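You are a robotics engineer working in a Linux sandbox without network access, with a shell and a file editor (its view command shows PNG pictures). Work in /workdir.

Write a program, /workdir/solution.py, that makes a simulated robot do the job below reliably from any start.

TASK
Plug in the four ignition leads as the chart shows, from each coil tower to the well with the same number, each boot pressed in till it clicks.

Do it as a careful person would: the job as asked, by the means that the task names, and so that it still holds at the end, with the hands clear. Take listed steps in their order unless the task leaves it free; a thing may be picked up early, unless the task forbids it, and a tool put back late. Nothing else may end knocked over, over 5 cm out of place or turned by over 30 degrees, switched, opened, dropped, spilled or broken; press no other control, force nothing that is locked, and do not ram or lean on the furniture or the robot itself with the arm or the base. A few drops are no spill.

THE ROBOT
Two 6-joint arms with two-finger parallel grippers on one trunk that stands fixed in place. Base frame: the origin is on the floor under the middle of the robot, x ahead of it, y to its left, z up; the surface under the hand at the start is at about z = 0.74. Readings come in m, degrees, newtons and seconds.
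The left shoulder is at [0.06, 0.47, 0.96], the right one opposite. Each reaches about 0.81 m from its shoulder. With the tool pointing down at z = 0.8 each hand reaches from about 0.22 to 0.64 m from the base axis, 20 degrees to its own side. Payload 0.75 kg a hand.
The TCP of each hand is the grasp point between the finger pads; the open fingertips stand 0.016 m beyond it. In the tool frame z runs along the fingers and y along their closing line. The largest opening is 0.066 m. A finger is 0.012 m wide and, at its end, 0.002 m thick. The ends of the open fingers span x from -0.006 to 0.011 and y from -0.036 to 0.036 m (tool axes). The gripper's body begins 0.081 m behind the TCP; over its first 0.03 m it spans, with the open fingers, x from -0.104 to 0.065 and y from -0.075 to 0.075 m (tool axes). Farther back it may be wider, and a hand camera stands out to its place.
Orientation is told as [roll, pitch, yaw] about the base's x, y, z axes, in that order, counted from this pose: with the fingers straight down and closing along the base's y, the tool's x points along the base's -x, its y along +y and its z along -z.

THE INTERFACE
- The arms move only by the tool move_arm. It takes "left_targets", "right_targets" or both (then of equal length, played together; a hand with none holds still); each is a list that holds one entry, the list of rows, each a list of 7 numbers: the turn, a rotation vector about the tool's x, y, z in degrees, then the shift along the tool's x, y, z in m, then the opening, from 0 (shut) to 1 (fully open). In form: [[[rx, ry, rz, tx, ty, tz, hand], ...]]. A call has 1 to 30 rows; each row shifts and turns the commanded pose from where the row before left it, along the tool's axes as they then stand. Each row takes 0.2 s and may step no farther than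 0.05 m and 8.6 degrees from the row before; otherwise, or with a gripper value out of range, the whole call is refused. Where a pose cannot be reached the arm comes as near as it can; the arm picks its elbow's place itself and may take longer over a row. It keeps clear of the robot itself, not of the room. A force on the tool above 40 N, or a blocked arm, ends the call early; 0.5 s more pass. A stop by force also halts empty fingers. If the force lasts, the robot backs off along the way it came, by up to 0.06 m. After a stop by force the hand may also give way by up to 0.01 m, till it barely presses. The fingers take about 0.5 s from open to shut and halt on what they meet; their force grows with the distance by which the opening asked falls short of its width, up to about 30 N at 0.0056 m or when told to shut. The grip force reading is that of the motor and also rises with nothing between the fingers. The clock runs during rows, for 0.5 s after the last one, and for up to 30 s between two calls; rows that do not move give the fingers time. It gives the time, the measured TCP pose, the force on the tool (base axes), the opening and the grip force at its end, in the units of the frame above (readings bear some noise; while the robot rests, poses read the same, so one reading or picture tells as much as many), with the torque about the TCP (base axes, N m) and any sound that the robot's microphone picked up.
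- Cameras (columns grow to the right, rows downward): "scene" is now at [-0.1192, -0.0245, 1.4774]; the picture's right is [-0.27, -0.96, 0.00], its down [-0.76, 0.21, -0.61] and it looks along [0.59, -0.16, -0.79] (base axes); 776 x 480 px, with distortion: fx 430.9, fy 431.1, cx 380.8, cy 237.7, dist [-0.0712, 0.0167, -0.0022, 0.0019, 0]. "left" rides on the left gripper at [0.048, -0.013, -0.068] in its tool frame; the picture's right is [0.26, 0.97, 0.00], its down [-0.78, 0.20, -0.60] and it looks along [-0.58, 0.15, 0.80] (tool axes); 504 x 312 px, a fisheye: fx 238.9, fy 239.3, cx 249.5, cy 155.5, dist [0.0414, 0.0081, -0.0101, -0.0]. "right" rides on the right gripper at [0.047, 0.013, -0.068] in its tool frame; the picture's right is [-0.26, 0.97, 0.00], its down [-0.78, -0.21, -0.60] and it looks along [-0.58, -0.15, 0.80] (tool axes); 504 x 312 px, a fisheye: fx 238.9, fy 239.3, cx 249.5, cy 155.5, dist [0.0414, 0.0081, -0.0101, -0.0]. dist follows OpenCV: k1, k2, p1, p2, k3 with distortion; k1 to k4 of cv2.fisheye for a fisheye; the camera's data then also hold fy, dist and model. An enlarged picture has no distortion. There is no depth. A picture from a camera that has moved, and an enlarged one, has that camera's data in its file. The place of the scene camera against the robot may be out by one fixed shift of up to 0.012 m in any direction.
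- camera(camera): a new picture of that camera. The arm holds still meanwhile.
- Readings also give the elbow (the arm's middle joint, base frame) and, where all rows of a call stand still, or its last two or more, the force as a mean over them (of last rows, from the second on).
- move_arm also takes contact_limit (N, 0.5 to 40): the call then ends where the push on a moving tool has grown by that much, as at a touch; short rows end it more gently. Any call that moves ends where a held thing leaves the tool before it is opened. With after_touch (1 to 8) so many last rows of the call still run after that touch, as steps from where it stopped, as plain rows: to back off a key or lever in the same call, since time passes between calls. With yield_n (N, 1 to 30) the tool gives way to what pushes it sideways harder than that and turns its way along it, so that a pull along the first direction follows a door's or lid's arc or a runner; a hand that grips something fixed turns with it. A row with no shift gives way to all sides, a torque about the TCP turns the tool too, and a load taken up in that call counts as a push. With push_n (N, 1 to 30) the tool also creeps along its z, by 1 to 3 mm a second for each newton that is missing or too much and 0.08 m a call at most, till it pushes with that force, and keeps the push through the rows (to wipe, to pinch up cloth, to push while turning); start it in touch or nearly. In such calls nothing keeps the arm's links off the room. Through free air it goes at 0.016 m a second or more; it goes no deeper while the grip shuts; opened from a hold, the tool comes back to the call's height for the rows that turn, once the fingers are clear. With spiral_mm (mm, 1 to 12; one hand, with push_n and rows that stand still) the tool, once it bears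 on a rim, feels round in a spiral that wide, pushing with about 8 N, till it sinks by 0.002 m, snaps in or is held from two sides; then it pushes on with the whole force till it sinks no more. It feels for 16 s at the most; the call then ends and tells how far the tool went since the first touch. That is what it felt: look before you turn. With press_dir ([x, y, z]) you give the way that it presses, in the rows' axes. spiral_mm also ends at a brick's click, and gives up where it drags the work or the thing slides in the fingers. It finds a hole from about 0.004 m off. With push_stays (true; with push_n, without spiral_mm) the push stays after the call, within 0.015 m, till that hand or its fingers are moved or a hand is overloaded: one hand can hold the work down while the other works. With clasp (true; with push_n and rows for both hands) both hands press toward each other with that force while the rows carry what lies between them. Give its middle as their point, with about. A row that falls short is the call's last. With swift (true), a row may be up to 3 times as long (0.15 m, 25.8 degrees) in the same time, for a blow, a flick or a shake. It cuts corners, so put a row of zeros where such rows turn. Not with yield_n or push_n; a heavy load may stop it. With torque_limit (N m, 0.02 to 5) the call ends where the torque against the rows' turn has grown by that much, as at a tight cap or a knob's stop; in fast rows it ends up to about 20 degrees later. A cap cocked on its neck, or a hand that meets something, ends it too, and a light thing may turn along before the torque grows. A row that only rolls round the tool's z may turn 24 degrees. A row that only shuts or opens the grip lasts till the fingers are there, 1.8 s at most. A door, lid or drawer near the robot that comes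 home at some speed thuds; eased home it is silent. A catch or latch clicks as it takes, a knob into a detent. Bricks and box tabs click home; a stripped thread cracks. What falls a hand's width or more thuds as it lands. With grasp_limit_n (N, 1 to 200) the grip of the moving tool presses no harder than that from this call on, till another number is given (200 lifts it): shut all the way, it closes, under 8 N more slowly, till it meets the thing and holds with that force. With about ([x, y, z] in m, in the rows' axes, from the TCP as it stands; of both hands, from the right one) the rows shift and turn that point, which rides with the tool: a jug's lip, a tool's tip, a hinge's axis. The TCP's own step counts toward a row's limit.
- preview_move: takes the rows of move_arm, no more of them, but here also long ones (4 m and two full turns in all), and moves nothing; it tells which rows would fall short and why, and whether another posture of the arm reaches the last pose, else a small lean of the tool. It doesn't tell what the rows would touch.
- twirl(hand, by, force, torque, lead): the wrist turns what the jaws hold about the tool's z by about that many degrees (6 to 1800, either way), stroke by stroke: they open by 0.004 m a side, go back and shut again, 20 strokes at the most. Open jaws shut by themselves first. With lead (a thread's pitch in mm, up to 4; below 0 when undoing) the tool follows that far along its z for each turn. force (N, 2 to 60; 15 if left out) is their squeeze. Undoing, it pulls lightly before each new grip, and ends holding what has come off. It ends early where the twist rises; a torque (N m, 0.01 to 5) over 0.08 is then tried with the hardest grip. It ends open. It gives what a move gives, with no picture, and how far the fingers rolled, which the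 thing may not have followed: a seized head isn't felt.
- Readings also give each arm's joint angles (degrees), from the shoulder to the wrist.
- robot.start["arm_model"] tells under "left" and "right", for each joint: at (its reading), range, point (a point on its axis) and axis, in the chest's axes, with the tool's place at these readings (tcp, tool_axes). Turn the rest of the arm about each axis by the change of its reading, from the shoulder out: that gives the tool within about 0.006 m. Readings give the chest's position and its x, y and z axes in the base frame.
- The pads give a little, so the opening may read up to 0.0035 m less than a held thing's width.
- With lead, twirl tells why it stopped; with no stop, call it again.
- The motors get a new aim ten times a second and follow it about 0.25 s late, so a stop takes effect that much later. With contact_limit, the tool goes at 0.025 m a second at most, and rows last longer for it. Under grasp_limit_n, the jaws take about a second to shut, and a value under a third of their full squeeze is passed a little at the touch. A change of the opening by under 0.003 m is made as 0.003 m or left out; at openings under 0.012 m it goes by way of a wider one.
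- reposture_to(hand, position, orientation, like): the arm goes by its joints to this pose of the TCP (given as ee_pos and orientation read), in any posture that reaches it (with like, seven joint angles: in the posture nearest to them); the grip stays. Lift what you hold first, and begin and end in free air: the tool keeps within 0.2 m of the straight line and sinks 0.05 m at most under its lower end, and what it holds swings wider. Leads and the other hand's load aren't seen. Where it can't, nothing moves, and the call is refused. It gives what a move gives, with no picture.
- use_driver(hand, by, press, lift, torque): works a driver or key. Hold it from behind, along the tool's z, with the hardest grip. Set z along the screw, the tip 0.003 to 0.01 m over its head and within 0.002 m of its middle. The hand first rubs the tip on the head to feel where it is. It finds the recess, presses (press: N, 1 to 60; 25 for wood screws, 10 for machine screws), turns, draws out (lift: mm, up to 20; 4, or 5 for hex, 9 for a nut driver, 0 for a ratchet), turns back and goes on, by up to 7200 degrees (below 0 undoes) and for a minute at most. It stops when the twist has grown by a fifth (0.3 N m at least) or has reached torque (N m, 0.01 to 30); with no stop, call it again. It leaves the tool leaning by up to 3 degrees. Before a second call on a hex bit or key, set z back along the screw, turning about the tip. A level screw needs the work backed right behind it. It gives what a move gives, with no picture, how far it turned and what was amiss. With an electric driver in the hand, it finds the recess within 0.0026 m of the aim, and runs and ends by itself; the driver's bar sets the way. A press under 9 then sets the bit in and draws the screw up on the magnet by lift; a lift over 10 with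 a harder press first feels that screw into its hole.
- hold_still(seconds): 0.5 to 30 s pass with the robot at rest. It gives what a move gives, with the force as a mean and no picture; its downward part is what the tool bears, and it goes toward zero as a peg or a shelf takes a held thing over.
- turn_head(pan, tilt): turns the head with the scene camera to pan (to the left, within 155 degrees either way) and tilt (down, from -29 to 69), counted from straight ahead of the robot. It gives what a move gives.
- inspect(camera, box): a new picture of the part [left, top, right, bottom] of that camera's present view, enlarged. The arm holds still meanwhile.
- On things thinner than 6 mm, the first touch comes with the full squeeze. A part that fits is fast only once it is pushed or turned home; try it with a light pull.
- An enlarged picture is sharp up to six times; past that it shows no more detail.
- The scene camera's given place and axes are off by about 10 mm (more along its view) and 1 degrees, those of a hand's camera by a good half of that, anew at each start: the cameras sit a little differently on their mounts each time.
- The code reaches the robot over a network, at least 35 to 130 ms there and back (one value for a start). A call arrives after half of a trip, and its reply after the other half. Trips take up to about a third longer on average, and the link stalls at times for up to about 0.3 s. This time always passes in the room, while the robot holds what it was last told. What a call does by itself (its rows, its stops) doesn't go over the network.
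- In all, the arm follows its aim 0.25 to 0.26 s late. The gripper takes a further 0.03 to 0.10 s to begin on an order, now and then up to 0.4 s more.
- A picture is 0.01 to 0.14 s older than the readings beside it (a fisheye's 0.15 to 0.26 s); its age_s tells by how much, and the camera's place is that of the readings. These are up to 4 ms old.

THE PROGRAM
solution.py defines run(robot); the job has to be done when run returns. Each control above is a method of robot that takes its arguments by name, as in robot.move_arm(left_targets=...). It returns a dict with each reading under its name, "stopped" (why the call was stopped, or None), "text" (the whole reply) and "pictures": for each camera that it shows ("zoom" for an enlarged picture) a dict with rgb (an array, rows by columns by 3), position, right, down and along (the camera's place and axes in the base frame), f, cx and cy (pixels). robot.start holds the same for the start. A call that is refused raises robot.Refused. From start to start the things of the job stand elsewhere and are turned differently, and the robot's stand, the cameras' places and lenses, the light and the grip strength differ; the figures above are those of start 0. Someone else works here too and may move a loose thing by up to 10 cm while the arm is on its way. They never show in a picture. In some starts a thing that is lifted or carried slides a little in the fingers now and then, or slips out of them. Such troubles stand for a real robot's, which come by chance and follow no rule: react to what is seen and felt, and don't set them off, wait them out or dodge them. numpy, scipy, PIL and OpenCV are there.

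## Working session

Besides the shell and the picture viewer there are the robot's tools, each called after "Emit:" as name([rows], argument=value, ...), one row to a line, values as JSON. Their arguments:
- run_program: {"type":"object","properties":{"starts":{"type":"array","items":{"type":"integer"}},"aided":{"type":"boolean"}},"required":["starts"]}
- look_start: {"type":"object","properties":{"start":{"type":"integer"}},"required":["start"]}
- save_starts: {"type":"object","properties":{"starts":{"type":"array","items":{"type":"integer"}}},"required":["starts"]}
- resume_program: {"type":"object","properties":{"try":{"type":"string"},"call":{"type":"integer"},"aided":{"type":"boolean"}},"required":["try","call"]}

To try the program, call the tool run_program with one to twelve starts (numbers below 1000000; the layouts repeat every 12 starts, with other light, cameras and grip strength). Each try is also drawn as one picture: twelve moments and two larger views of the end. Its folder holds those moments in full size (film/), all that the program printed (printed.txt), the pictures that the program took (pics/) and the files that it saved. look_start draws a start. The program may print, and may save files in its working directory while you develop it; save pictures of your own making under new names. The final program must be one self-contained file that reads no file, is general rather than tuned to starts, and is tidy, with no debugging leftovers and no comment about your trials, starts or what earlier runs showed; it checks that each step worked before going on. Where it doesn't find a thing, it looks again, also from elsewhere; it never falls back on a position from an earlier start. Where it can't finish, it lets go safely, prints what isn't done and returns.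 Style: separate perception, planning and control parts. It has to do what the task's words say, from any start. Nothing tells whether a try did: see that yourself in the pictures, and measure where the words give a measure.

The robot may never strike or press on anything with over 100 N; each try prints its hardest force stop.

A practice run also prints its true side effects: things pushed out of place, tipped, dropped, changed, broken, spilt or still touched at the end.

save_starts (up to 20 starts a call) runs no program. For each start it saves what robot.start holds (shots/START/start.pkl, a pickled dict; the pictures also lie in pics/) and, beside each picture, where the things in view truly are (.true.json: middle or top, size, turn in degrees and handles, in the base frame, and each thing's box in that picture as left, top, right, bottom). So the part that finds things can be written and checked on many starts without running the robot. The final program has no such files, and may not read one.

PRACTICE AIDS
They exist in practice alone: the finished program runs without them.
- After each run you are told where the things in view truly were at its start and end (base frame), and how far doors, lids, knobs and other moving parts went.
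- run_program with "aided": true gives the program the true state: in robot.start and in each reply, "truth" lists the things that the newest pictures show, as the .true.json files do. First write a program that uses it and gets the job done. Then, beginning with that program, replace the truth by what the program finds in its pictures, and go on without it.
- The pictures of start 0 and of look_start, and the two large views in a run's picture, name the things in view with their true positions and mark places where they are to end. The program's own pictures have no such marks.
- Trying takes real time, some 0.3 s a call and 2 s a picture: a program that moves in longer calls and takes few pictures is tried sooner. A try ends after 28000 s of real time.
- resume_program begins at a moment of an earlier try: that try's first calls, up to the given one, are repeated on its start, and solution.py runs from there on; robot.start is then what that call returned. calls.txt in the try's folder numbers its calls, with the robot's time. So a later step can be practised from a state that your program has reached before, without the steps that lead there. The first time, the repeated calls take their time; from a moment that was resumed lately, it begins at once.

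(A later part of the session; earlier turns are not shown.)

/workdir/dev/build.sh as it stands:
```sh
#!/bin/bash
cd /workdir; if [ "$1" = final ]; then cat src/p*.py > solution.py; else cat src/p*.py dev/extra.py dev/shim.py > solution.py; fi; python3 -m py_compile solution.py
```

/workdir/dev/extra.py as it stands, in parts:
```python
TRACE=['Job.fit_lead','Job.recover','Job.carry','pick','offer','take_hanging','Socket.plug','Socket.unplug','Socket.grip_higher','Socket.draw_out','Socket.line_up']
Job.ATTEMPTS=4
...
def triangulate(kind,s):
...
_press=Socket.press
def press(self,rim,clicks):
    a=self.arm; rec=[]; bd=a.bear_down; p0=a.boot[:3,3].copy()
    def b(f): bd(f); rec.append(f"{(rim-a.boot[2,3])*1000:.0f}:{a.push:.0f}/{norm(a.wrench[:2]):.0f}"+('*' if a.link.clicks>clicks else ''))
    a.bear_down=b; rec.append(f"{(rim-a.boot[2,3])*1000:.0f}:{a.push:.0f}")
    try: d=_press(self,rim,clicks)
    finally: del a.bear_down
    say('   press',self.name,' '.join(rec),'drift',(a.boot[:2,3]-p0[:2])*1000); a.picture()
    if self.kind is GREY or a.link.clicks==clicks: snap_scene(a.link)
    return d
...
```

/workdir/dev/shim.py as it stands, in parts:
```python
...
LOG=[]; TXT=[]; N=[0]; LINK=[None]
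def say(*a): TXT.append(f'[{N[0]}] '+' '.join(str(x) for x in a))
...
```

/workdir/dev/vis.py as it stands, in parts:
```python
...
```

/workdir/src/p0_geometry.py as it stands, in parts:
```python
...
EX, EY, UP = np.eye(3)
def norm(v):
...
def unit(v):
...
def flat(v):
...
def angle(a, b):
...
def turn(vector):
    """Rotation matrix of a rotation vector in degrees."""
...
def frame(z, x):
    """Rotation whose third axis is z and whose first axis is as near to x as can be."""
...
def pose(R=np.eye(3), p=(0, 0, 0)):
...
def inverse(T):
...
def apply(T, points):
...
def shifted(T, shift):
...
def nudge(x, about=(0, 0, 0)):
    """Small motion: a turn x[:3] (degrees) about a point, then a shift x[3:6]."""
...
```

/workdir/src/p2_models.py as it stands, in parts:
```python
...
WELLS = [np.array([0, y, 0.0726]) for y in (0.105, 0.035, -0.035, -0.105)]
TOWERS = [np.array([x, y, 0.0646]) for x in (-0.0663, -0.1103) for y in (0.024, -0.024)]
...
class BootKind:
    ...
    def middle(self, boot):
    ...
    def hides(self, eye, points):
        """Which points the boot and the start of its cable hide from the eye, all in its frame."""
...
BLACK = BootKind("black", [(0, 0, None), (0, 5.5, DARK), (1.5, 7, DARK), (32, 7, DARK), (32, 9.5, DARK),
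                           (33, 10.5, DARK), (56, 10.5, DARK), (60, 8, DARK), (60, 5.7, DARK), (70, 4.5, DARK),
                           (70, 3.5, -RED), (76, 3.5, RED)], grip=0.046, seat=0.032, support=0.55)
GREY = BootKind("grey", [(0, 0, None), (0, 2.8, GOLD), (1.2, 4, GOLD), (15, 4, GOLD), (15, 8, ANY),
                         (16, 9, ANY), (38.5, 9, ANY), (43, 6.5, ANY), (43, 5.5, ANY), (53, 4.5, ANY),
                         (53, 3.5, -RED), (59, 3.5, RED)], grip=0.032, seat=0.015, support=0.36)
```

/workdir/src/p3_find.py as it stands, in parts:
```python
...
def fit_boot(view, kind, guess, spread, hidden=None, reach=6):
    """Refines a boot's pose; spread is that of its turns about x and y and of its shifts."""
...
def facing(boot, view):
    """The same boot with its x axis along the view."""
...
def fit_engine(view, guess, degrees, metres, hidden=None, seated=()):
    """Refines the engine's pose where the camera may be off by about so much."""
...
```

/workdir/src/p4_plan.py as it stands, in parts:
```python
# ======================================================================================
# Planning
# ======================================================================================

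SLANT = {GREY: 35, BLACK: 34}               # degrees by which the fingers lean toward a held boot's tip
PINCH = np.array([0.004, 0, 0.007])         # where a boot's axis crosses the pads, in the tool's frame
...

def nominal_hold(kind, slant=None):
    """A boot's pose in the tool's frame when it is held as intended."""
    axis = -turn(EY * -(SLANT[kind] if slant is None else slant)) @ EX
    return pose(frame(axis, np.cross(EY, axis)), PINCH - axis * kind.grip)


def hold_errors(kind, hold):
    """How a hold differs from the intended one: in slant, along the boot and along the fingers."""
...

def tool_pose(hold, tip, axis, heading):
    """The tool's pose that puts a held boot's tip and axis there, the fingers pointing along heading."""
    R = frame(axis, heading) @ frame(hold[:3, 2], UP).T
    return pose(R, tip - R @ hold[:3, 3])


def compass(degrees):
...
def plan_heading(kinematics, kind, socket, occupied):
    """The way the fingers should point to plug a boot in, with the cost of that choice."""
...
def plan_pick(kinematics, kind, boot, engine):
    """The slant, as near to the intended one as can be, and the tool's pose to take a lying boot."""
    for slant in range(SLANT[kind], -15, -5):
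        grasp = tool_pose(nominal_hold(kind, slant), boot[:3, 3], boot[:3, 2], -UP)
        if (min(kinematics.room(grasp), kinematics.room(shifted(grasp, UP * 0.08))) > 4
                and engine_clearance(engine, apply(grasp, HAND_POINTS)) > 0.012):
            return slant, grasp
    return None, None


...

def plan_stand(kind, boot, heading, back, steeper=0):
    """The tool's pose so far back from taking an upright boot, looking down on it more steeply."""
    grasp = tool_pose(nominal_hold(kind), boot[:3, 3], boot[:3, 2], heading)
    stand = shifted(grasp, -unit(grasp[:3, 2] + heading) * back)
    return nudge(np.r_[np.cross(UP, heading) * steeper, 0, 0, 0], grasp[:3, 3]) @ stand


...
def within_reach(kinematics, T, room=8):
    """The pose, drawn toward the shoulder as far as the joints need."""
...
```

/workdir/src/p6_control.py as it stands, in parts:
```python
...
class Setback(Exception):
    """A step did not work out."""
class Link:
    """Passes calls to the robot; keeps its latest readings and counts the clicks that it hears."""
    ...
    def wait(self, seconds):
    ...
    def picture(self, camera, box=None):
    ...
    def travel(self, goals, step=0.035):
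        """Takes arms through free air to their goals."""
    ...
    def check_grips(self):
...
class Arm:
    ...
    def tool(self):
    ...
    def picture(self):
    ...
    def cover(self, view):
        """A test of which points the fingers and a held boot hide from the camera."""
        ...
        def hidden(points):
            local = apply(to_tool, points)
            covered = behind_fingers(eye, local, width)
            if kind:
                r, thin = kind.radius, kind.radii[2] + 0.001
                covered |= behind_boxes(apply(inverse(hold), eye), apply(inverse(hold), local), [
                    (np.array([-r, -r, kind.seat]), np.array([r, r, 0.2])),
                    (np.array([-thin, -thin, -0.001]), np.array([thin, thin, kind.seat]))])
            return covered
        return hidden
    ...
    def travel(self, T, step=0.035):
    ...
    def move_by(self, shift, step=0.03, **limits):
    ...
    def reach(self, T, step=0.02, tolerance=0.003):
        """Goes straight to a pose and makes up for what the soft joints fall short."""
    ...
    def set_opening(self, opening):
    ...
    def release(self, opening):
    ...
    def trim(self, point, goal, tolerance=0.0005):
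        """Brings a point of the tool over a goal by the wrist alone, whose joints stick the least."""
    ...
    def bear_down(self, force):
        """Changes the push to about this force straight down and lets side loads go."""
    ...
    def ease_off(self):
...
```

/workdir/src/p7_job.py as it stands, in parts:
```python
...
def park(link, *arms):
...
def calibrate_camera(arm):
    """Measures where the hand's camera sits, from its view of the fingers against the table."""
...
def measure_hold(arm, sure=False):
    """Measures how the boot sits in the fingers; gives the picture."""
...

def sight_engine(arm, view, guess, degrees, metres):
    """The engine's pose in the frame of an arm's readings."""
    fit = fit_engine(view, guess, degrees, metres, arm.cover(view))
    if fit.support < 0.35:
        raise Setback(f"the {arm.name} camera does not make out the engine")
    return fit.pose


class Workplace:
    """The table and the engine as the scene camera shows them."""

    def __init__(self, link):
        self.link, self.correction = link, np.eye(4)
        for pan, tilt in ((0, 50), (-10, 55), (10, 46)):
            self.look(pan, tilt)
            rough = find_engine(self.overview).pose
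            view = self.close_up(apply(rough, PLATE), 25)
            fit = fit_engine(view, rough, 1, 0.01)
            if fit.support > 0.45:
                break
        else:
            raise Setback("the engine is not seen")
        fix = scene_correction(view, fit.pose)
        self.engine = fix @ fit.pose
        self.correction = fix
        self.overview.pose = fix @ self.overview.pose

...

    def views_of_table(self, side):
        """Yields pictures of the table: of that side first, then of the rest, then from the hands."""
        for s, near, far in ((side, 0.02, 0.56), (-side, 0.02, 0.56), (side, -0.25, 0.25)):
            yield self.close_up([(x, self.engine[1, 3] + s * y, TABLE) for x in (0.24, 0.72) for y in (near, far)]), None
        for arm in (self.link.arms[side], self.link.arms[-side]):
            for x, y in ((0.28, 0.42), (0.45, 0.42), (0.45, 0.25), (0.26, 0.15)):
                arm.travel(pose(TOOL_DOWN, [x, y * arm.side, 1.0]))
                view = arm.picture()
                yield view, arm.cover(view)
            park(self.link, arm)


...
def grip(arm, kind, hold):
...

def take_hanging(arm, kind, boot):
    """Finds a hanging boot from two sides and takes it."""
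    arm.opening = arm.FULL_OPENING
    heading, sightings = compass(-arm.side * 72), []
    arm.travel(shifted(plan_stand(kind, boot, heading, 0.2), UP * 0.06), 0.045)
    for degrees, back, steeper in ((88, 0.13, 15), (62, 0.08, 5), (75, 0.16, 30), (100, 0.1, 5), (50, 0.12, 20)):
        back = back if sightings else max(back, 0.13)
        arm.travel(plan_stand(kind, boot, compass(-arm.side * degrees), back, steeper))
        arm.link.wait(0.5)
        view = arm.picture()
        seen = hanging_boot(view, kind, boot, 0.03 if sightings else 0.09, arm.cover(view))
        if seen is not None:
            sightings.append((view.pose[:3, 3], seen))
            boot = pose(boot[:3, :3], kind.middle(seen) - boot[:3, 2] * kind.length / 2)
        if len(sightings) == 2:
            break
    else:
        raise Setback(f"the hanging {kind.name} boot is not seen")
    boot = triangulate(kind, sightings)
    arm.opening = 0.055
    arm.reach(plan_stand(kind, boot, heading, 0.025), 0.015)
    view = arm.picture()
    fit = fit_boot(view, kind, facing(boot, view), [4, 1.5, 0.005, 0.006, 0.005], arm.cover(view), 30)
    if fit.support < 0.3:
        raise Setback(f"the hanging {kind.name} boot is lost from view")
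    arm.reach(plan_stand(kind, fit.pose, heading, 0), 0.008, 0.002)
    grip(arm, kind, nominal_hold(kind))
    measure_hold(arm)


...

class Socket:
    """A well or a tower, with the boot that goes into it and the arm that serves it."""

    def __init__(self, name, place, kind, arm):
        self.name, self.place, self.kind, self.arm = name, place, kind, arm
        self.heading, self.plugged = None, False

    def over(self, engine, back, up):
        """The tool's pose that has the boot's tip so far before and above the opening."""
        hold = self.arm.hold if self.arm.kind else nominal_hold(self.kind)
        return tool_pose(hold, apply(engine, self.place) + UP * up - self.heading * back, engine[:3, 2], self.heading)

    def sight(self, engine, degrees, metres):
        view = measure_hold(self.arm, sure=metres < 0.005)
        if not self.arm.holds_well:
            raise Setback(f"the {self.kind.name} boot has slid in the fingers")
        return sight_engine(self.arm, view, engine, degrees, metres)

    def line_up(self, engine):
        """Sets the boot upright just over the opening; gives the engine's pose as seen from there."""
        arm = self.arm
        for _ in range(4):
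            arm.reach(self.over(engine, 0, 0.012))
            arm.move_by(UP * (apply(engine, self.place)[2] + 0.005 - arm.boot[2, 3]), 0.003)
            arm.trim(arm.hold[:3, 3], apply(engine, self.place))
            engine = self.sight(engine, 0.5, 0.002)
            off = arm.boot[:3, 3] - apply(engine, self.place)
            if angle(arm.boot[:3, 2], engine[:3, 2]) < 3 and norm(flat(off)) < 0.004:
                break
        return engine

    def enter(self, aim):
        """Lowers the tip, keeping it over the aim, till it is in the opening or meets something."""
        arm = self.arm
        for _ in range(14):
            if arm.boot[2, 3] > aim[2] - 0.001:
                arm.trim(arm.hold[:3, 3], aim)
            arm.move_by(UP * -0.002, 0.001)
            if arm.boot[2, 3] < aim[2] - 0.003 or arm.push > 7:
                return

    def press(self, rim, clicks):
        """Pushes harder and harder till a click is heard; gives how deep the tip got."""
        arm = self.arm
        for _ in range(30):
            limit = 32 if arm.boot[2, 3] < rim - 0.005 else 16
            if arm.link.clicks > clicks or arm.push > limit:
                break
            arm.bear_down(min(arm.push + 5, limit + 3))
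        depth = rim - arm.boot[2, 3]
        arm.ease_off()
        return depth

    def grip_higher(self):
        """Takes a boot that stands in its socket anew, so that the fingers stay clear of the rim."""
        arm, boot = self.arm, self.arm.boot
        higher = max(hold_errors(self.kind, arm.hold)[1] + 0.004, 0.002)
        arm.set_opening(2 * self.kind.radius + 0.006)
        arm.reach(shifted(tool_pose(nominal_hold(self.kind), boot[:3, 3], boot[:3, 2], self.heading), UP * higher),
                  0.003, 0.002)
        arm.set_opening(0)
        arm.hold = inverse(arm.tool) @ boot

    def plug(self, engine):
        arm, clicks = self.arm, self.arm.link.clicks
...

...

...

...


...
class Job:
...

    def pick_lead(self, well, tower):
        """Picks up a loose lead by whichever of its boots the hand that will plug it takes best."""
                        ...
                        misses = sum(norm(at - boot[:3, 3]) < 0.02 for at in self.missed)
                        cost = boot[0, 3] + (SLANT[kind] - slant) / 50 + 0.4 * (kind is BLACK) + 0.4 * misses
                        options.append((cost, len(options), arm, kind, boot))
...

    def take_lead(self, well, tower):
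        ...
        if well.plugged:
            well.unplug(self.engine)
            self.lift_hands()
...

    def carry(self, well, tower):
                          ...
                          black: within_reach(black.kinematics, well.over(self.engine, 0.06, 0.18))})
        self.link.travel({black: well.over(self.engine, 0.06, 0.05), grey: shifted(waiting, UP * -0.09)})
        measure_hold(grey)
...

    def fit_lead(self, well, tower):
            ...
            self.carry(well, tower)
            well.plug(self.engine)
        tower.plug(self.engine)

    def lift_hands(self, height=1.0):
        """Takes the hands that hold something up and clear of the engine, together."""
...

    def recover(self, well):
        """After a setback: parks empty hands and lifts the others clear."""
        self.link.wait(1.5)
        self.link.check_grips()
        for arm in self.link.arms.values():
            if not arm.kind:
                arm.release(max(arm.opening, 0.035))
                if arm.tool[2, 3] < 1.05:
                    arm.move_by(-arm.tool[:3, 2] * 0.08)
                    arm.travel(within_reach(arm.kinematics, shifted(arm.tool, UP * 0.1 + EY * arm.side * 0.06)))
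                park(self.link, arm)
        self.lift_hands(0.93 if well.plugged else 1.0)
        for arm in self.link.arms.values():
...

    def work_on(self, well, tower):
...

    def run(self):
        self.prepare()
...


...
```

View /workdir/tmp/a.png

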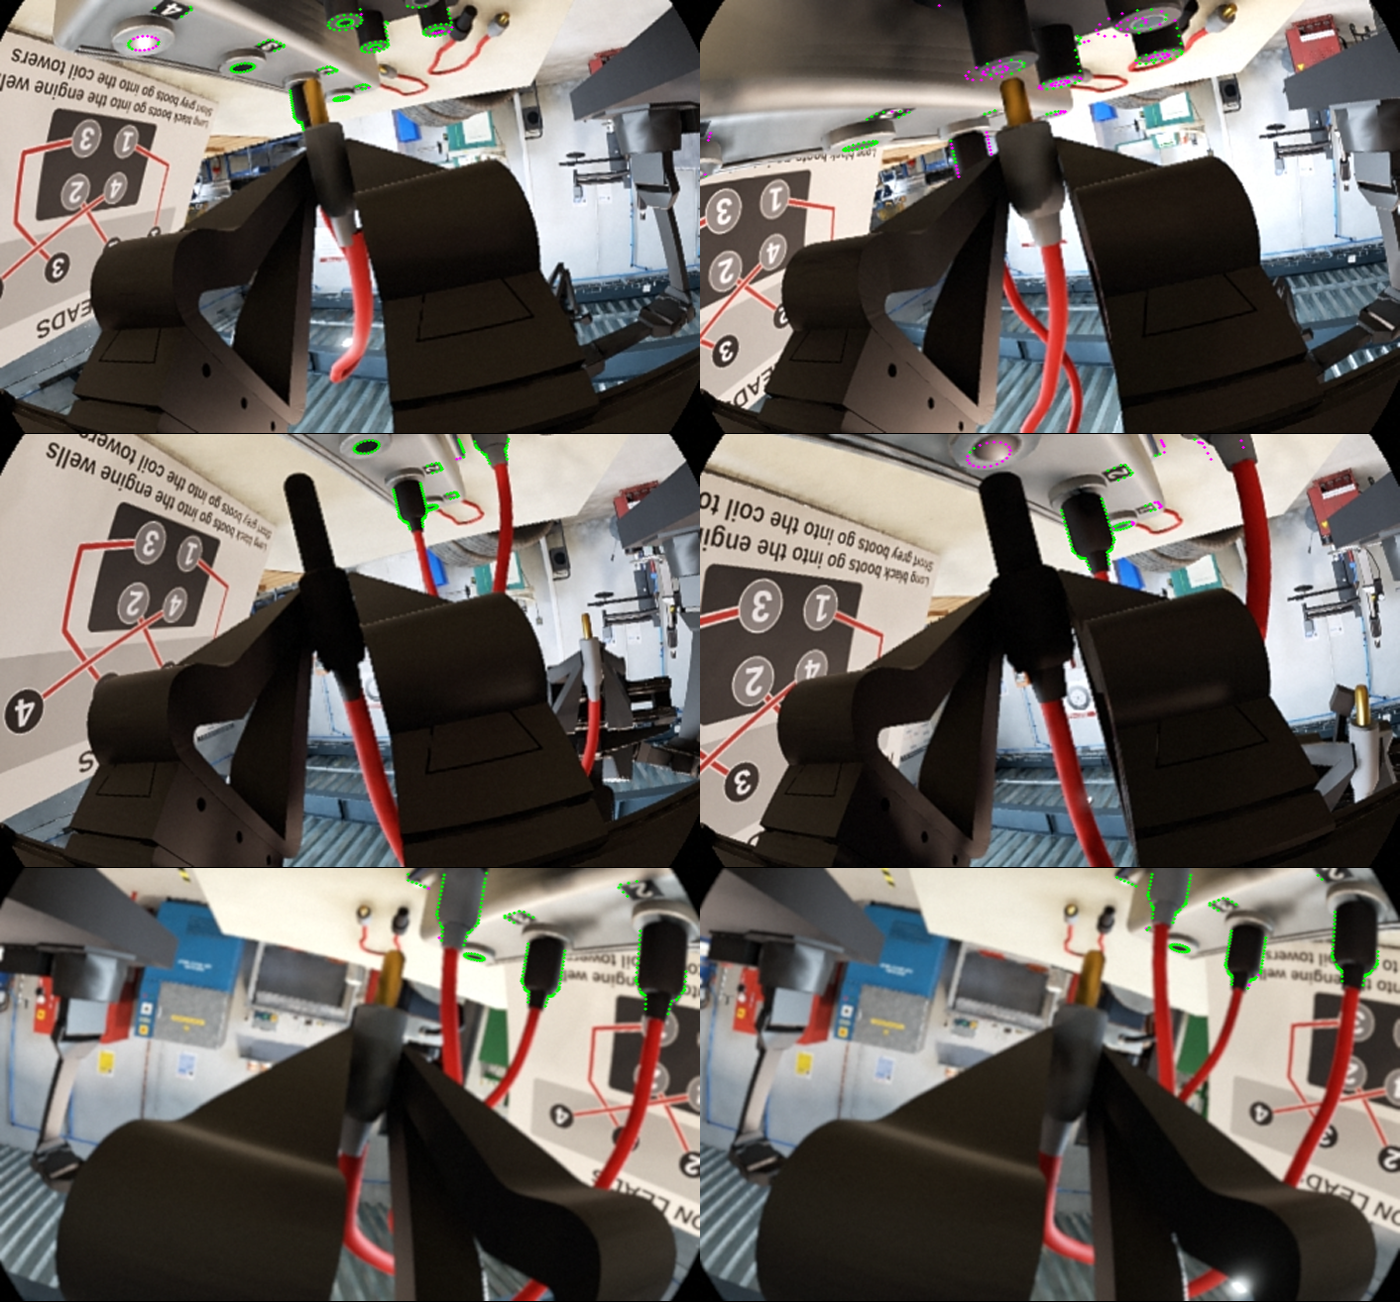

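```bash
cd /workdir; python3 - <<'E'
p='src/p4_plan.py'; s=open(p).read()
s=s.replace("SLANT = {GREY: 35, BLACK: 34} ","SLANT = {GREY: 35, BLACK: 30} ")
s=s.replace('''def nominal_hold(kind, slant=None):
    """A boot's pose in the tool's frame when it is held as intended."""
    axis = -turn(EY * -(SLANT[kind] if slant is None else slant)) @ EX
    return pose(frame(axis, np.cross(EY, axis)), PINCH - axis * kind.grip)
''','''def nominal_hold(kind, slant=0, along=0, across=0):
    """A boot's pose in the tool's frame when it is held as intended, or with these errors."""
    axis = -turn(EY * -(SLANT[kind] + slant)) @ EX
    return pose(frame(axis, np.cross(EY, axis)), PINCH - axis * (kind.grip + along) + np.cross(EY, axis) * across)
''')
s=s.replace('''def tool_pose(hold''','''def free_depth(kind, hold):
    """How deep a held boot goes into its socket before the fingertips or the camera meet the engine."""
    fingertip, camera = apply(inverse(hold), [(0.010, 0, 0.016), (0.065, 0, -0.068)])[:, 2]
    return min(fingertip - 0.0015, camera + (0.007 if kind is BLACK else 0.022))


def tool_pose(hold''')
s=s.replace('''    """The slant, as near to the intended one as can be, and the tool's pose to take a lying boot."""
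    for slant in range(SLANT[kind], -15, -5):''','''    """The least change of slant with which a lying boot can be taken, and the tool's pose for it."""
    for slant in range(0, -50, -5):''')
s=s.replace('''def plan_stand(kind, boot, heading, back, steeper=0):
    """The tool's pose so far back from taking an upright boot, looking down on it more steeply."""
    grasp = tool_pose(nominal_hold(kind), boot[:3, 3], boot[:3, 2], heading)
    stand = shifted(grasp, -unit(grasp[:3, 2] + heading) * back)
    return nudge(np.r_[np.cross(UP, heading) * steeper, 0, 0, 0], grasp[:3, 3]) @ stand
''','''def tipped(T, heading, degrees, about):
    """The tool's pose turned about a point so that it looks down more steeply."""
    return nudge(np.r_[np.cross(UP, heading) * degrees, 0, 0, 0], about) @ T


def plan_stand(kind, boot, heading, back, steeper=0):
    """The tool's pose so far back from taking an upright boot, looking down on it more steeply."""
    grasp = tool_pose(nominal_hold(kind), boot[:3, 3], boot[:3, 2], heading)
    return tipped(shifted(grasp, -unit(grasp[:3, 2] + heading) * back), heading, steeper, apply(grasp, PINCH))
''')
open(p,'w').write(s)

p='src/p6_control.py'; s=open(p).read()
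a=s.index("            if kind:\n                r, thin"); b=s.index("            return covered")
s=s[:a]+'''            if kind:
                covered |= kind.hides(apply(inverse(hold), eye), apply(inverse(hold), local))
'''+s[b:]
open(p,'w').write(s)

p='src/p7_job.py'; s=open(p).read()
a=s.index("def sight_engine("); b=s.index("class Workplace")
s=s[:a]+s[b:]
s=s.replace('''        self.link, self.correction = link, np.eye(4)
''','''        self.link, self.correction = link, np.eye(4)
        self.seated = {}                # the kind and the tip's place of the boot in each filled socket
''')
s=s.replace('''    def views_of_table(self, side):''','''    def sight_engine(self, arm, view, guess, degrees, metres):
        """The engine's pose in the frame of an arm's readings."""
        fit = fit_engine(view, guess, degrees, metres, arm.cover(view), list(self.seated.values()))
        if fit.support < 0.35:
            raise Setback(f"the {arm.name} camera does not make out the engine")
        return fit.pose

    def views_of_table(self, side):''')
a=s.index("    boot = triangulate(kind, sightings)"); b=s.index("# ======================================================================================\n# Control: plugging")
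s=s[:a]+'''    return triangulate(kind, sightings)


def follow_hanging(arm, kind, boot):
    """The pose of a hanging boot close before the fingers."""
    view = arm.picture()
    fit = fit_boot(view, kind, facing(boot, view), [4, 1.5, 0.006, 0.006, 0.005], arm.cover(view), 30)
    if fit.support < 0.3:
        raise Setback(f"the hanging {kind.name} boot is lost from view")
    return fit.pose


def take_hanging(arm, kind, expected):
    """Takes a hanging boot; comes in flatter where the hand pushes it away by its cable."""
    heading = compass(-arm.side * 72)
    boot = locate_hanging(arm, kind, expected)
    arm.opening = 0.055
    for steeper in (-2, -7, -12):
        arm.reach(plan_stand(kind, boot, heading, 0.025, steeper), 0.015)
        arm.link.wait(0.5 if steeper == -2 else 2)
        boot = follow_hanging(arm, kind, boot)
        arm.reach(plan_stand(kind, boot, heading, 0, steeper), 0.008, 0.002)
        slant, along, across = hold_errors(kind, inverse(arm.tool) @ follow_hanging(arm, kind, boot))
        if abs(across) < 0.005 and abs(along) < 0.006:
            grip(arm, kind, nominal_hold(kind, slant, along, across))
            measure_hold(arm)
            return
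    raise Setback(f"the hanging {kind.name} boot does not come between the fingers")


'''+s[b:]
s=s.replace('''def take_hanging(arm, kind, boot):
    """Finds a hanging boot from two sides and takes it."""
    arm.opening = arm.FULL_OPENING
    heading, sightings = compass(-arm.side * 72), []
    arm.travel(shifted(plan_stand(kind, boot, heading, 0.2), UP * 0.06), 0.045)''','''def locate_hanging(arm, kind, boot):
    """The pose of a hanging boot, from two looks at where it is expected."""
    arm.opening, sightings = arm.FULL_OPENING, []
    arm.travel(shifted(plan_stand(kind, boot, compass(-arm.side * 72), 0.2), UP * 0.06), 0.045)''')
a=s.index("class Socket:")
s=s[:a]+'''class Socket:
    """A well or a tower, with the boot that goes into it and the arm that serves it."""

    FIRST_LOOKS = ((0.06, 0.045, 20), (0.04, 0.06, 32), (0.09, 0.04, 12))     # back, up, steeper

    def __init__(self, name, place, kind, arm, heading, workplace):
        self.name, self.place, self.kind, self.arm = name, place, kind, arm
        self.heading, self.workplace = heading, workplace

    @property
    def plugged(self):
        return self in self.workplace.seated

    def over(self, engine, back, up, steeper=0):
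        """The tool's pose that has the boot's tip so far before and above the opening."""
        hold = self.arm.hold if self.arm.kind else nominal_hold(self.kind)
        tip = apply(engine, self.place) + UP * up - self.heading * back
        return tipped(tool_pose(hold, tip, engine[:3, 2], self.heading), self.heading, steeper, tip)

    def sight(self, engine, degrees, metres):
        """Measures the hold, if there is one, and the engine's pose in one picture."""
        arm = self.arm
        view = measure_hold(arm, sure=metres < 0.005) if arm.kind else arm.picture()
        if arm.kind and not arm.holds_well:
            raise Setback(f"the {self.kind.name} boot has slid in the fingers")
        return self.workplace.sight_engine(arm, view, engine, degrees, metres)

    def first_sight(self):
        """Finds the engine with the hand's camera, from one stand after another."""
        for look in self.FIRST_LOOKS:
            self.arm.reach(self.over(self.workplace.engine, *look))
            try:
                return self.sight(self.workplace.engine, 3, 0.014)
            except Setback:
                if look is self.FIRST_LOOKS[-1] or self.arm.kind and not self.arm.holds_well:
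                    raise

    def line_up(self, engine):
        """Sets the boot upright just over the opening; gives the engine's pose as seen from there."""
        arm = self.arm
        for _ in range(4):
            arm.reach(self.over(engine, 0, 0.012))
            arm.move_by(UP * (apply(engine, self.place)[2] + 0.005 - arm.boot[2, 3]), 0.003)
            arm.trim(arm.hold[:3, 3], apply(engine, self.place))
            engine = self.sight(engine, 0.5, 0.002)
            off = arm.boot[:3, 3] - apply(engine, self.place)
            if angle(arm.boot[:3, 2], engine[:3, 2]) < 3 and norm(flat(off)) < 0.004:
                break
        return engine

    def enter(self, aim):
        """Lowers the tip, keeping it over the aim, till it is in the opening or meets something."""
        arm = self.arm
        for _ in range(14):
            if arm.boot[2, 3] > aim[2] - 0.001:
                arm.trim(arm.hold[:3, 3], aim)
            arm.move_by(UP * -0.002, 0.001)
            if arm.boot[2, 3] < aim[2] - 0.003 or arm.push > 7:
                return

    def press(self, rim, clicks, deepest):
        """Pushes harder and harder till a click is heard or that depth is reached; gives the depth."""
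        arm = self.arm
        for _ in range(30):
            depth = rim - arm.boot[2, 3]
            limit = 32 if depth > 0.005 else 16
            if arm.link.clicks > clicks or arm.push > limit or depth > deepest:
                break
            arm.bear_down(min(arm.push + 5, limit + 3))
        arm.ease_off()
        return depth

    def grip_anew(self, higher):
        """Takes a boot that stands in its socket so that the hand stays clear of the engine."""
        arm, boot = self.arm, self.arm.boot
        arm.set_opening(2 * self.kind.radius + 0.006)
        arm.reach(tool_pose(nominal_hold(self.kind, 2, higher), boot[:3, 3], boot[:3, 2], self.heading), 0.003, 0.002)
        grip(arm, self.kind, inverse(arm.tool) @ boot)

    def seat(self, rim, clicks):
        """Presses a boot home whose tip is at the opening; tells whether it clicked."""
        kind, free = self.kind, free_depth(self.kind, self.arm.hold)
        deepest = np.inf if free > kind.seat else np.clip(free - 0.003, kind.seat * 0.55, kind.seat * 0.7)
        for higher in (0.002, 0.005, None):
            depth = self.press(rim, clicks, deepest)
            if self.arm.link.clicks > clicks or depth < kind.seat * 0.5 or higher is None:
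                return self.arm.link.clicks > clicks
            self.grip_anew(higher)
            deepest = np.inf

    def plug(self):
        arm, clicks = self.arm, self.arm.link.clicks
        engine = self.first_sight()
        arm.reach(self.over(engine, 0.025, 0.018, 5))
        engine = self.sight(engine, 1, 0.004)
        for offset in (0, 0.002, -0.002, 0.004, -0.004):
            engine = self.line_up(engine)
            opening = apply(engine, self.place)
            self.enter(opening + self.heading * offset)
            if self.seat(opening[2], clicks):
                self.workplace.seated[self] = self.kind, self.place - UP * self.kind.seat
                return self.leave()
            self.draw_out(opening[2])
        raise Setback(f"the {self.kind.name} boot did not click into {self.name}")

    def draw_out(self, rim):
        arm = self.arm
        for _ in range(20):
            if arm.boot[2, 3] > rim + 0.006 and arm.push > -5:
                return
            arm.bear_down(max(arm.push - 4, -34))
        arm.ease_off()
        raise Setback(f"the {self.kind.name} boot does not come out of {self.name}")

    def leave(self):
        arm = self.arm
        arm.release(2 * self.kind.radius + 0.012)
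        arm.move_by(-self.heading * 0.04 + UP * 0.02, 0.015)
        arm.move_by(-self.heading * 0.06 + UP * 0.06)
        arm.travel(shifted(arm.tool, UP * 0.1 + EY * arm.side * 0.1))
        park(arm.link, arm)

    def unplug(self):
        """Takes the boot out again, to get hold of its lead."""
        arm, seat = self.arm, self.kind.seat
        arm.opening = 0.045
        arm.travel(within_reach(arm.kinematics, self.over(self.workplace.engine, 0.14, 0.16)))
        engine = self.first_sight()
        for back, up, degrees, metres in ((0.05, 0.03 - seat, 1.5, 0.005), (0.02, 0.008 - seat, 0.7, 0.003)):
            arm.reach(self.over(engine, back, up))
            engine = self.sight(engine, degrees, metres)
        arm.reach(self.over(engine, 0, 0.002 - seat), 0.008, 0.002)
        grip(arm, self.kind, inverse(arm.tool) @ engine @ pose(p=self.place - UP * seat))
        self.draw_out(apply(engine, self.place)[2])
        del self.workplace.seated[self]
        arm.move_by(UP * 0.03)
        arm.hold = nominal_hold(self.kind)
        measure_hold(arm)


# ======================================================================================
# Control: the job
# ======================================================================================

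def on_table(points):
    return (points[:, 0] > 0.2) & (points[:, 0] < 0.75) & (np.abs(points[:, 1]) < 0.7)


class Job:
    ATTEMPTS = 8

    def __init__(self, robot):
        self.link = Link(robot)
        self.workplace = self.engine = None
        self.cylinders = []             # (well, tower) in the order of work
        self.missed = []                # where picks have failed

    def prepare(self):
        arms = self.link.arms
        park(self.link, *arms.values())
        self.workplace = Workplace(self.link)
        self.engine = self.workplace.engine
        for arm in arms.values():
            calibrate_camera(arm)
            park(self.link, arm)
        occupied = []
        for number, w, t in ((2, 1, 1), (3, 2, 3), (4, 3, 0), (1, 0, 2)):
            side, sockets = 1 if WELLS[w][1] > 0 else -1, []
            for name, place, kind, arm in (("well", WELLS[w], BLACK, arms[side]), ("tower", TOWERS[t], GREY, arms[-side])):
                at = apply(self.engine, place)
                heading = plan_heading(arm.kinematics, kind, at, occupied)[0]
                occupied.append(at)
                sockets.append(Socket(f"{name} {number}", place, kind, arm, heading, self.workplace))
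            self.cylinders.append(sockets)

'''+s[s.index("    def pick_lead(self"):]
s=s.replace("cost = boot[0, 3] + (SLANT[kind] - slant) / 50 +","cost = boot[0, 3] - slant / 50 +")
s=s.replace("well.unplug(self.engine)","well.unplug()").replace("well.plug(self.engine)","well.plug()").replace("tower.plug(self.engine)","tower.plug()")
s=s.replace("black: well.over(self.engine, 0.06, 0.05), grey","black: well.over(self.engine, *well.FIRST_LOOKS[0]), grey")
a=s.index("    def run(self):")
s=s[:a]+'''    def put_down(self):
        """Sets what the hands hold on the table before the engine, and takes them clear."""
        holding = [arm for arm in self.link.arms.values() if arm.kind]
        if holding:
            self.lift_hands()
            for height in (0.22, 0.03):
                self.link.travel({arm: tool_pose(arm.hold, apply(self.engine, [-0.185, 0.05 * arm.side, height]),
                                                 UP, compass(-arm.side * 72)) for arm in holding}, 0.02)
        for arm in holding:
            arm.move_by(UP * -0.05, 0.004, contact_limit=8)
        for arm in holding:
            arm.release(0.045)
        self.withdraw()

    def run(self):
        self.prepare()
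        for well, tower in self.cylinders:
            self.work_on(well, tower)
            if not tower.plugged:
                self.put_down()


def run(robot):
    Job(robot).run()
'''
s=s.replace('''    def recover(self, well):
        """After a setback: parks empty hands and lifts the others clear."""
        self.link.wait(1.5)
        self.link.check_grips()
        for arm in self.link.arms.values():
            if not arm.kind:
                arm.release(max(arm.opening, 0.035))
                if arm.tool[2, 3] < 1.05:
                    arm.move_by(-arm.tool[:3, 2] * 0.08)
                    arm.travel(within_reach(arm.kinematics, shifted(arm.tool, UP * 0.1 + EY * arm.side * 0.06)))
                park(self.link, arm)
''','''    def withdraw(self):
        """Parks the empty hands."""
        for arm in self.link.arms.values():
            if not arm.kind:
                arm.release(max(arm.opening, 0.035))
                if arm.tool[2, 3] < 1.05:
                    arm.move_by(-arm.tool[:3, 2] * 0.08)
                    arm.travel(within_reach(arm.kinematics, shifted(arm.tool, UP * 0.1 + EY * arm.side * 0.06)))
                park(self.link, arm)

    def recover(self, well):
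        """After a setback: parks empty hands and lifts the others clear."""
        self.link.wait(1.5)
        self.link.check_grips()
        self.withdraw()
''')
open(p,'w').write(s)

p='dev/extra.py'; s=open(p).read()
s=s.replace("'Socket.grip_higher'","'Socket.grip_anew','Job.put_down'")
s=s.replace("def press(self,rim,clicks):","def press(self,rim,clicks,*k):").replace("d=_press(self,rim,clicks)","d=_press(self,rim,clicks,*k)")
s+='''_fh=follow_hanging
def follow_hanging(arm,kind,boot):
    T=_fh(arm,kind,boot); say(f'   #{len(LOG)-1} follow',np.array(hold_errors(kind,inverse(arm.tool)@T))*[1,1000,1000],'moved',(kind.middle(T)-kind.middle(boot))*1000,f"sup {LOG[-1]['fits'][-1]['support']:.2f}"); return T
'''
open(p,'w').write(s)
E
cat dev/build.sh; bash dev/build.sh; python3 - <<'E'
exec(open('/workdir/dev/vis.py').read())
for k in (BLACK,GREY):
    print(np.array(hold_errors(k,nominal_hold(k,3,.002,.004)))*[1,1000,1000],[round(free_depth(k,nominal_hold(k,s))*1000,1) for s in (4,0,-2,-4,-8)])
E
```

```text
#!/bin/bash
cd /workdir; if [ "$1" = final ]; then cat src/p*.py > solution.py; else cat src/p*.py dev/extra.py dev/shim.py > solution.py; fi; python3 -m py_compile solution.py
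[3. 2. 4.] [np.float64(34.5), np.float64(34.8), np.float64(34.4), np.float64(31.1), np.float64(24.5)]
[3. 2. 4.] [np.float64(20.2), np.float64(20.4), np.float64(20.6), np.float64(20.7), np.float64(21.1)]
```

Emit:
run_program(starts=[9,2], aided=true)

```text
start 9: the program ran to its end; ended at 920 s after 560 calls; force stops 0; side effects: ig lead well on the floor; ig lead tower on the floor; picture: runs/023_start9/film.png
truly, at the start (base frame, m): ignition lead middle [0.511, 0.388, 0.745]; long plug boot middle [0.549, 0.268, 0.75], turned 6.0 degrees; short coil boot middle [0.505, 0.27, 0.749], turned 16.0 degrees; ignition lead middle [0.406, 0.285, 0.745]; long plug boot middle [0.387, 0.161, 0.75], turned -21.0 degrees; short coil boot middle [0.348, 0.183, 0.749], turned -11.0 degrees; ignition lead middle [0.351, -0.298, 0.745]; long plug boot middle [0.406, -0.185, 0.75], turned -17.0 degrees; short coil boot middle [0.362, -0.181, 0.749], turned -8.0 degrees; ignition lead middle [0.528, -0.385, 0.745]; long plug boot middle [0.509, -0.26, 0.75], turned 17.0 degrees; short coil boot middle [0.47, -0.283, 0.749], turned 27.0 degrees
truly, at the end (base frame, m): ignition lead middle [0.485, -0.041, 0.93]; long plug boot middle [0.513, -0.105, 0.817], turned 130.0 degrees; short coil boot middle [0.447, 0.024, 0.818], turned 96.0 degrees; ignition lead middle [0.527, -0.01, 0.929]; long plug boot middle [0.513, -0.035, 0.817], turned 134.0 degrees; short coil boot middle [0.477, -0.009, 0.821], turned 130.0 degrees; ignition lead middle [0.172, -0.149, 0.052]; long plug boot middle [0.284, -0.104, 0.018], turned -28.0 degrees; short coil boot middle [0.282, -0.14, 0.011], turned -35.0 degrees; ignition lead middle [0.396, -0.12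, 0.765]; long plug boot middle [0.317, -0.027, 0.754], turned 36.0 degrees; short coil boot middle [0.337, -0.021, 0.749], turned 29.0 degrees
well 2: the hanging black boot is lost from view
well 2: the hanging black boot is lost from view
well 2: the hanging black boot is lost from view
well 2: the hanging black boot is lost from view
well 3: the left camera does not make out the engine
well 3: the left camera does not make out the engine
well 3: the left camera does not make out the engine
well 3: the left camera does not make out the engine
well 4: the right arm was held up on its way
well 4: the left camera does not make out the engine
well 1: the hanging black boot is lost from view
well 1: the hanging black boot is lost from view
well 1: the hanging black boot is lost from view
well 1: the hanging black boot is lost from view
plugged 3

start 2: the program ran to its end; ended at 234 s after 159 calls; force stops 3, the hardest at 44 N; side effects: ig lead well is still touched; ig lead tower is still touched; ig lead is still touched; picture: runs/023_start2/film.png
truly, at the start (base frame, m): ignition lead middle [0.586, 0.287, 0.745]; long plug boot middle [0.628, 0.168, 0.75], turned 8.0 degrees; short coil boot middle [0.583, 0.169, 0.749], turned 17.0 degrees; ignition lead middle [0.449, 0.186, 0.745]; long plug boot middle [0.435, 0.061, 0.75], turned -18.0 degrees; short coil boot middle [0.395, 0.082, 0.749], turned -9.0 degrees; ignition lead middle [0.415, -0.38, 0.745]; long plug boot middle [0.446, -0.258, 0.75], turned -6.0 degrees; short coil boot middle [0.402, -0.263, 0.749], turned 4.0 degrees; ignition lead middle [0.603, -0.488, 0.745]; long plug boot middle [0.606, -0.362, 0.75], turned 7.0 degrees; short coil boot middle [0.564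, -0.377, 0.749], turned 17.0 degrees
truly, at the end (base frame, m): ignition lead middle [0.586, 0.287, 0.745]; long plug boot middle [0.628, 0.168, 0.75], turned 8.0 degrees; short coil boot middle [0.583, 0.169, 0.749], turned 17.0 degrees; ignition lead middle [0.449, 0.186, 0.745]; long plug boot middle [0.435, 0.061, 0.75], turned -18.0 degrees; short coil boot middle [0.395, 0.082, 0.749], turned -9.0 degrees; ignition lead middle [0.55, -0.086, 0.967]; long plug boot middle [0.563, -0.064, 0.821], turned 41.0 degrees; short coil boot middle [0.481, -0.176, 0.914], turned 66.0 degrees; ignition lead middle [0.603, -0.488, 0.745]; long plug boot middle [0.606, -0.362, 0.75], turned 7.0 degrees; short coil boot middle [0.564, -0.377, 0.749], turned 17.0 degrees; ignition chart middle [0.79, -0.058, 0.873], turned -94.0 degrees
well 2: the grey boot has slid in the fingers
well 2: the black boot does not come out of well 2
well 2: the left arm was held up on its way
well 2: the left arm was held up on its way
EXC Setback('the left arm was held up on its way')
plugged 1
```

```bash
cd /workdir; cut -c1-200 runs/023_start2/trace.txt | head -70
```

```text
[3] #0 find_engine sup 0.57 cost -277 [  49.3 -119.8    0.6]
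[4] #1 fit_engine sup 0.77 cost -366 [ -1.   -0.   -0.9 -17.9  24.2  18.2]
[6] #2 fit_fingers sup 0.84 cost -52 [-0.3 -0.   0.2  6.8 -4.7  0.3]
[9] #3 fit_fingers sup 0.82 cost -51 [ 0.3 -0.1 -0.6 -2.8  1.4 -5.2]
[10] > fit_lead well 2 tower 2 t 20.5
[12] > pick right grey t 22.3
[26] #7 held_boot sup 0.57 cost -50 [0.6 0.4 1.2 1.2 1.  9. ]
[26]    hold [-0.4 -1.   1.2] w 0.0106 
[28] > offer right left t 49.0
[30] > take_hanging left black t 58.8
[37]    tri [385.6 -17.5 884.1] [ 0.7 16.9] [396.7 -12.5 886.4] [ 2.3 12.7] [388.3  -1.7 890.7] [ 0.6 15.6]
[41]    #10 follow [-2.9 10.9 31.6] moved [ 8.1 -5.9 -1.9] sup 0.64
[45]    #11 follow [-0.5 -3.4  0.1] moved [-1.3  0.7 -0.1] sup 0.68
[47] #12 held_boot sup 0.62 cost -58 [ 0.8 -1.4 -1.8 -0.5 -1.2 -7.4]
[47]    hold [ 0.9 -2.3 -1.7] w 0.0127 
[47] > carry well 2 tower 2 t 85.2
[51] #13 held_boot sup 0.53 cost -48 [-1.   9.8  0.7 -1.9  0.5 28.6]
[51]    hold [-10.1  -1.8   1.6] w 0.0106 
[51] > plug well 2 t 95.2
[55] #14 held_boot sup 0.73 cost -71 [-0.3  0.9  0.7  0.4  0.1 -1.7]
[55]    hold [ 0.  -2.4 -1. ] w 0.0127 
[55] #14 fit_engine sup 0.76 cost -93 [ -1.4  -0.4  -1.2 -12.2   7.9   5.1]
[57] #15 held_boot sup 0.70 cost -68 [ 0.1 -1.1 -0.1  0.1 -0.1 -0.5]
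[57]    hold [ 1.1 -2.4 -1.1] w 0.0127 
[57] #15 fit_engine sup 0.78 cost -50 [ 0.6 -0.5  1.3  3.3  2.8 -0.6]
[57] > line_up well 2 t 101.3
[66] #16 held_boot sup 0.68 cost -68 [-0.   0.2 -0.1 -0.3  0.2 -2.6]
[66]    hold [ 0.9 -2.5 -1.1] w 0.0195 
[66] #16 fit_engine sup 0.75 cost -48 [ 0.3 -0.1  0.  -0.6  0.4  0.2]
[99]    press well 2 1:8 10:7/1 14:9/1 20:11/5 22:16/3 23:17/6 25:20/9 25:22/10 29:23/10 31:25/13* 33:18/6* 32:3/1* 32:4/3* drift [-2.7  3.1]
[105] > plug tower 2 t 166.3
[108] #18 held_boot sup 0.54 cost -54 [-0.   4.  -0.6 -0.4  0.4 15.5]
[108]    hold [-14.1  -2.3   0.9] w 0.0106 POOR
[108] SETBACK the grey boot has slid in the fingers
[108] > recover well 2 t 169.7
[114] #20 held_boot sup 0.56 cost -55 [ 0.3 -0.1  0.2  0.5  0.5 11.3]
[114]    hold [-14.1  -2.8   1.1] w 0.0106 POOR
[114] > fit_lead well 2 tower 2 t 176.7
[114] > unplug well 2 t 176.7
[119] #21 fit_engine sup 0.76 cost -113 [ -1.4  -0.4  -1.3 -12.    8.1   3.1]
[123] #22 fit_engine sup 0.70 cost -111 [ 1.8 -0.8  2.1  1.2  5.3  1.1]
[126] #23 fit_engine sup 0.56 cost -102 [-0.   0.2  0.2 -2.5 -2.2  1.5]
[128] > draw_out well 2 t 199.8
[139] move_arm ['stopped in row 1 (left hand): the arm was blocked; the commanded pose is now the measured one']
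[151] SETBACK the black boot does not come out of well 2
[151] > recover well 2 t 223.1
[154] move_arm ['stopped in row 8 (left hand): the force on the tool passed its limit at 40 N (the readings are from after the stop); the commanded pose is now the measured one']
[154] SETBACK the left arm was held up on its way
[154]   travel left [ 42.  59.  53.  54.  19. -62.] err 83/3 right [ 22.  20. 101.  53.  41. -84.] err 9/1 2.3s
[154] > recover well 2 t 227.7
[157] move_arm ['stopped in row 7 (left hand): the force on the tool passed its limit at 42 N (the readings are from after the stop); the commanded pose is now the measured one']
[157] SETBACK the left arm was held up on its way
[157]   travel left [ 42.  58.  52.  47.  20. -55.] err 82/2 right [ 22.  20. 100.  52.  41. -83.] err 10/1 2.1s
[157] > put_down t 232.0
[158] move_arm ['stopped in row 6 (left hand): the force on the tool passed its limit at 44 N (the readings are from after the stop); the commanded pose is now the measured one']
[158] SETBACK the left arm was held up on its way
[158]   travel left [ 42.  58.  52.  42.  21. -50.] err 151/1 right [ 22.  20. 100.  51.  43. -80.] err 71/1 1.8s
[158] Traceback (most recent call last):
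  File "solution.py", line 1576, in run
    try: _run(robot)
         ~~~~^^^^^^^
  File "solution.py", line 1497, in run
    Job(robot).run()
    ~~~~~~~~~~~~~~^^
  File "solution.py", line 1493, in run
    self.put_down()
    ~~~~~~~~~~~~~^^
  File "solution.py", line 1564, in w
    return fn(*a,**k)
  File "solution.py", line 1478, in put_down
```

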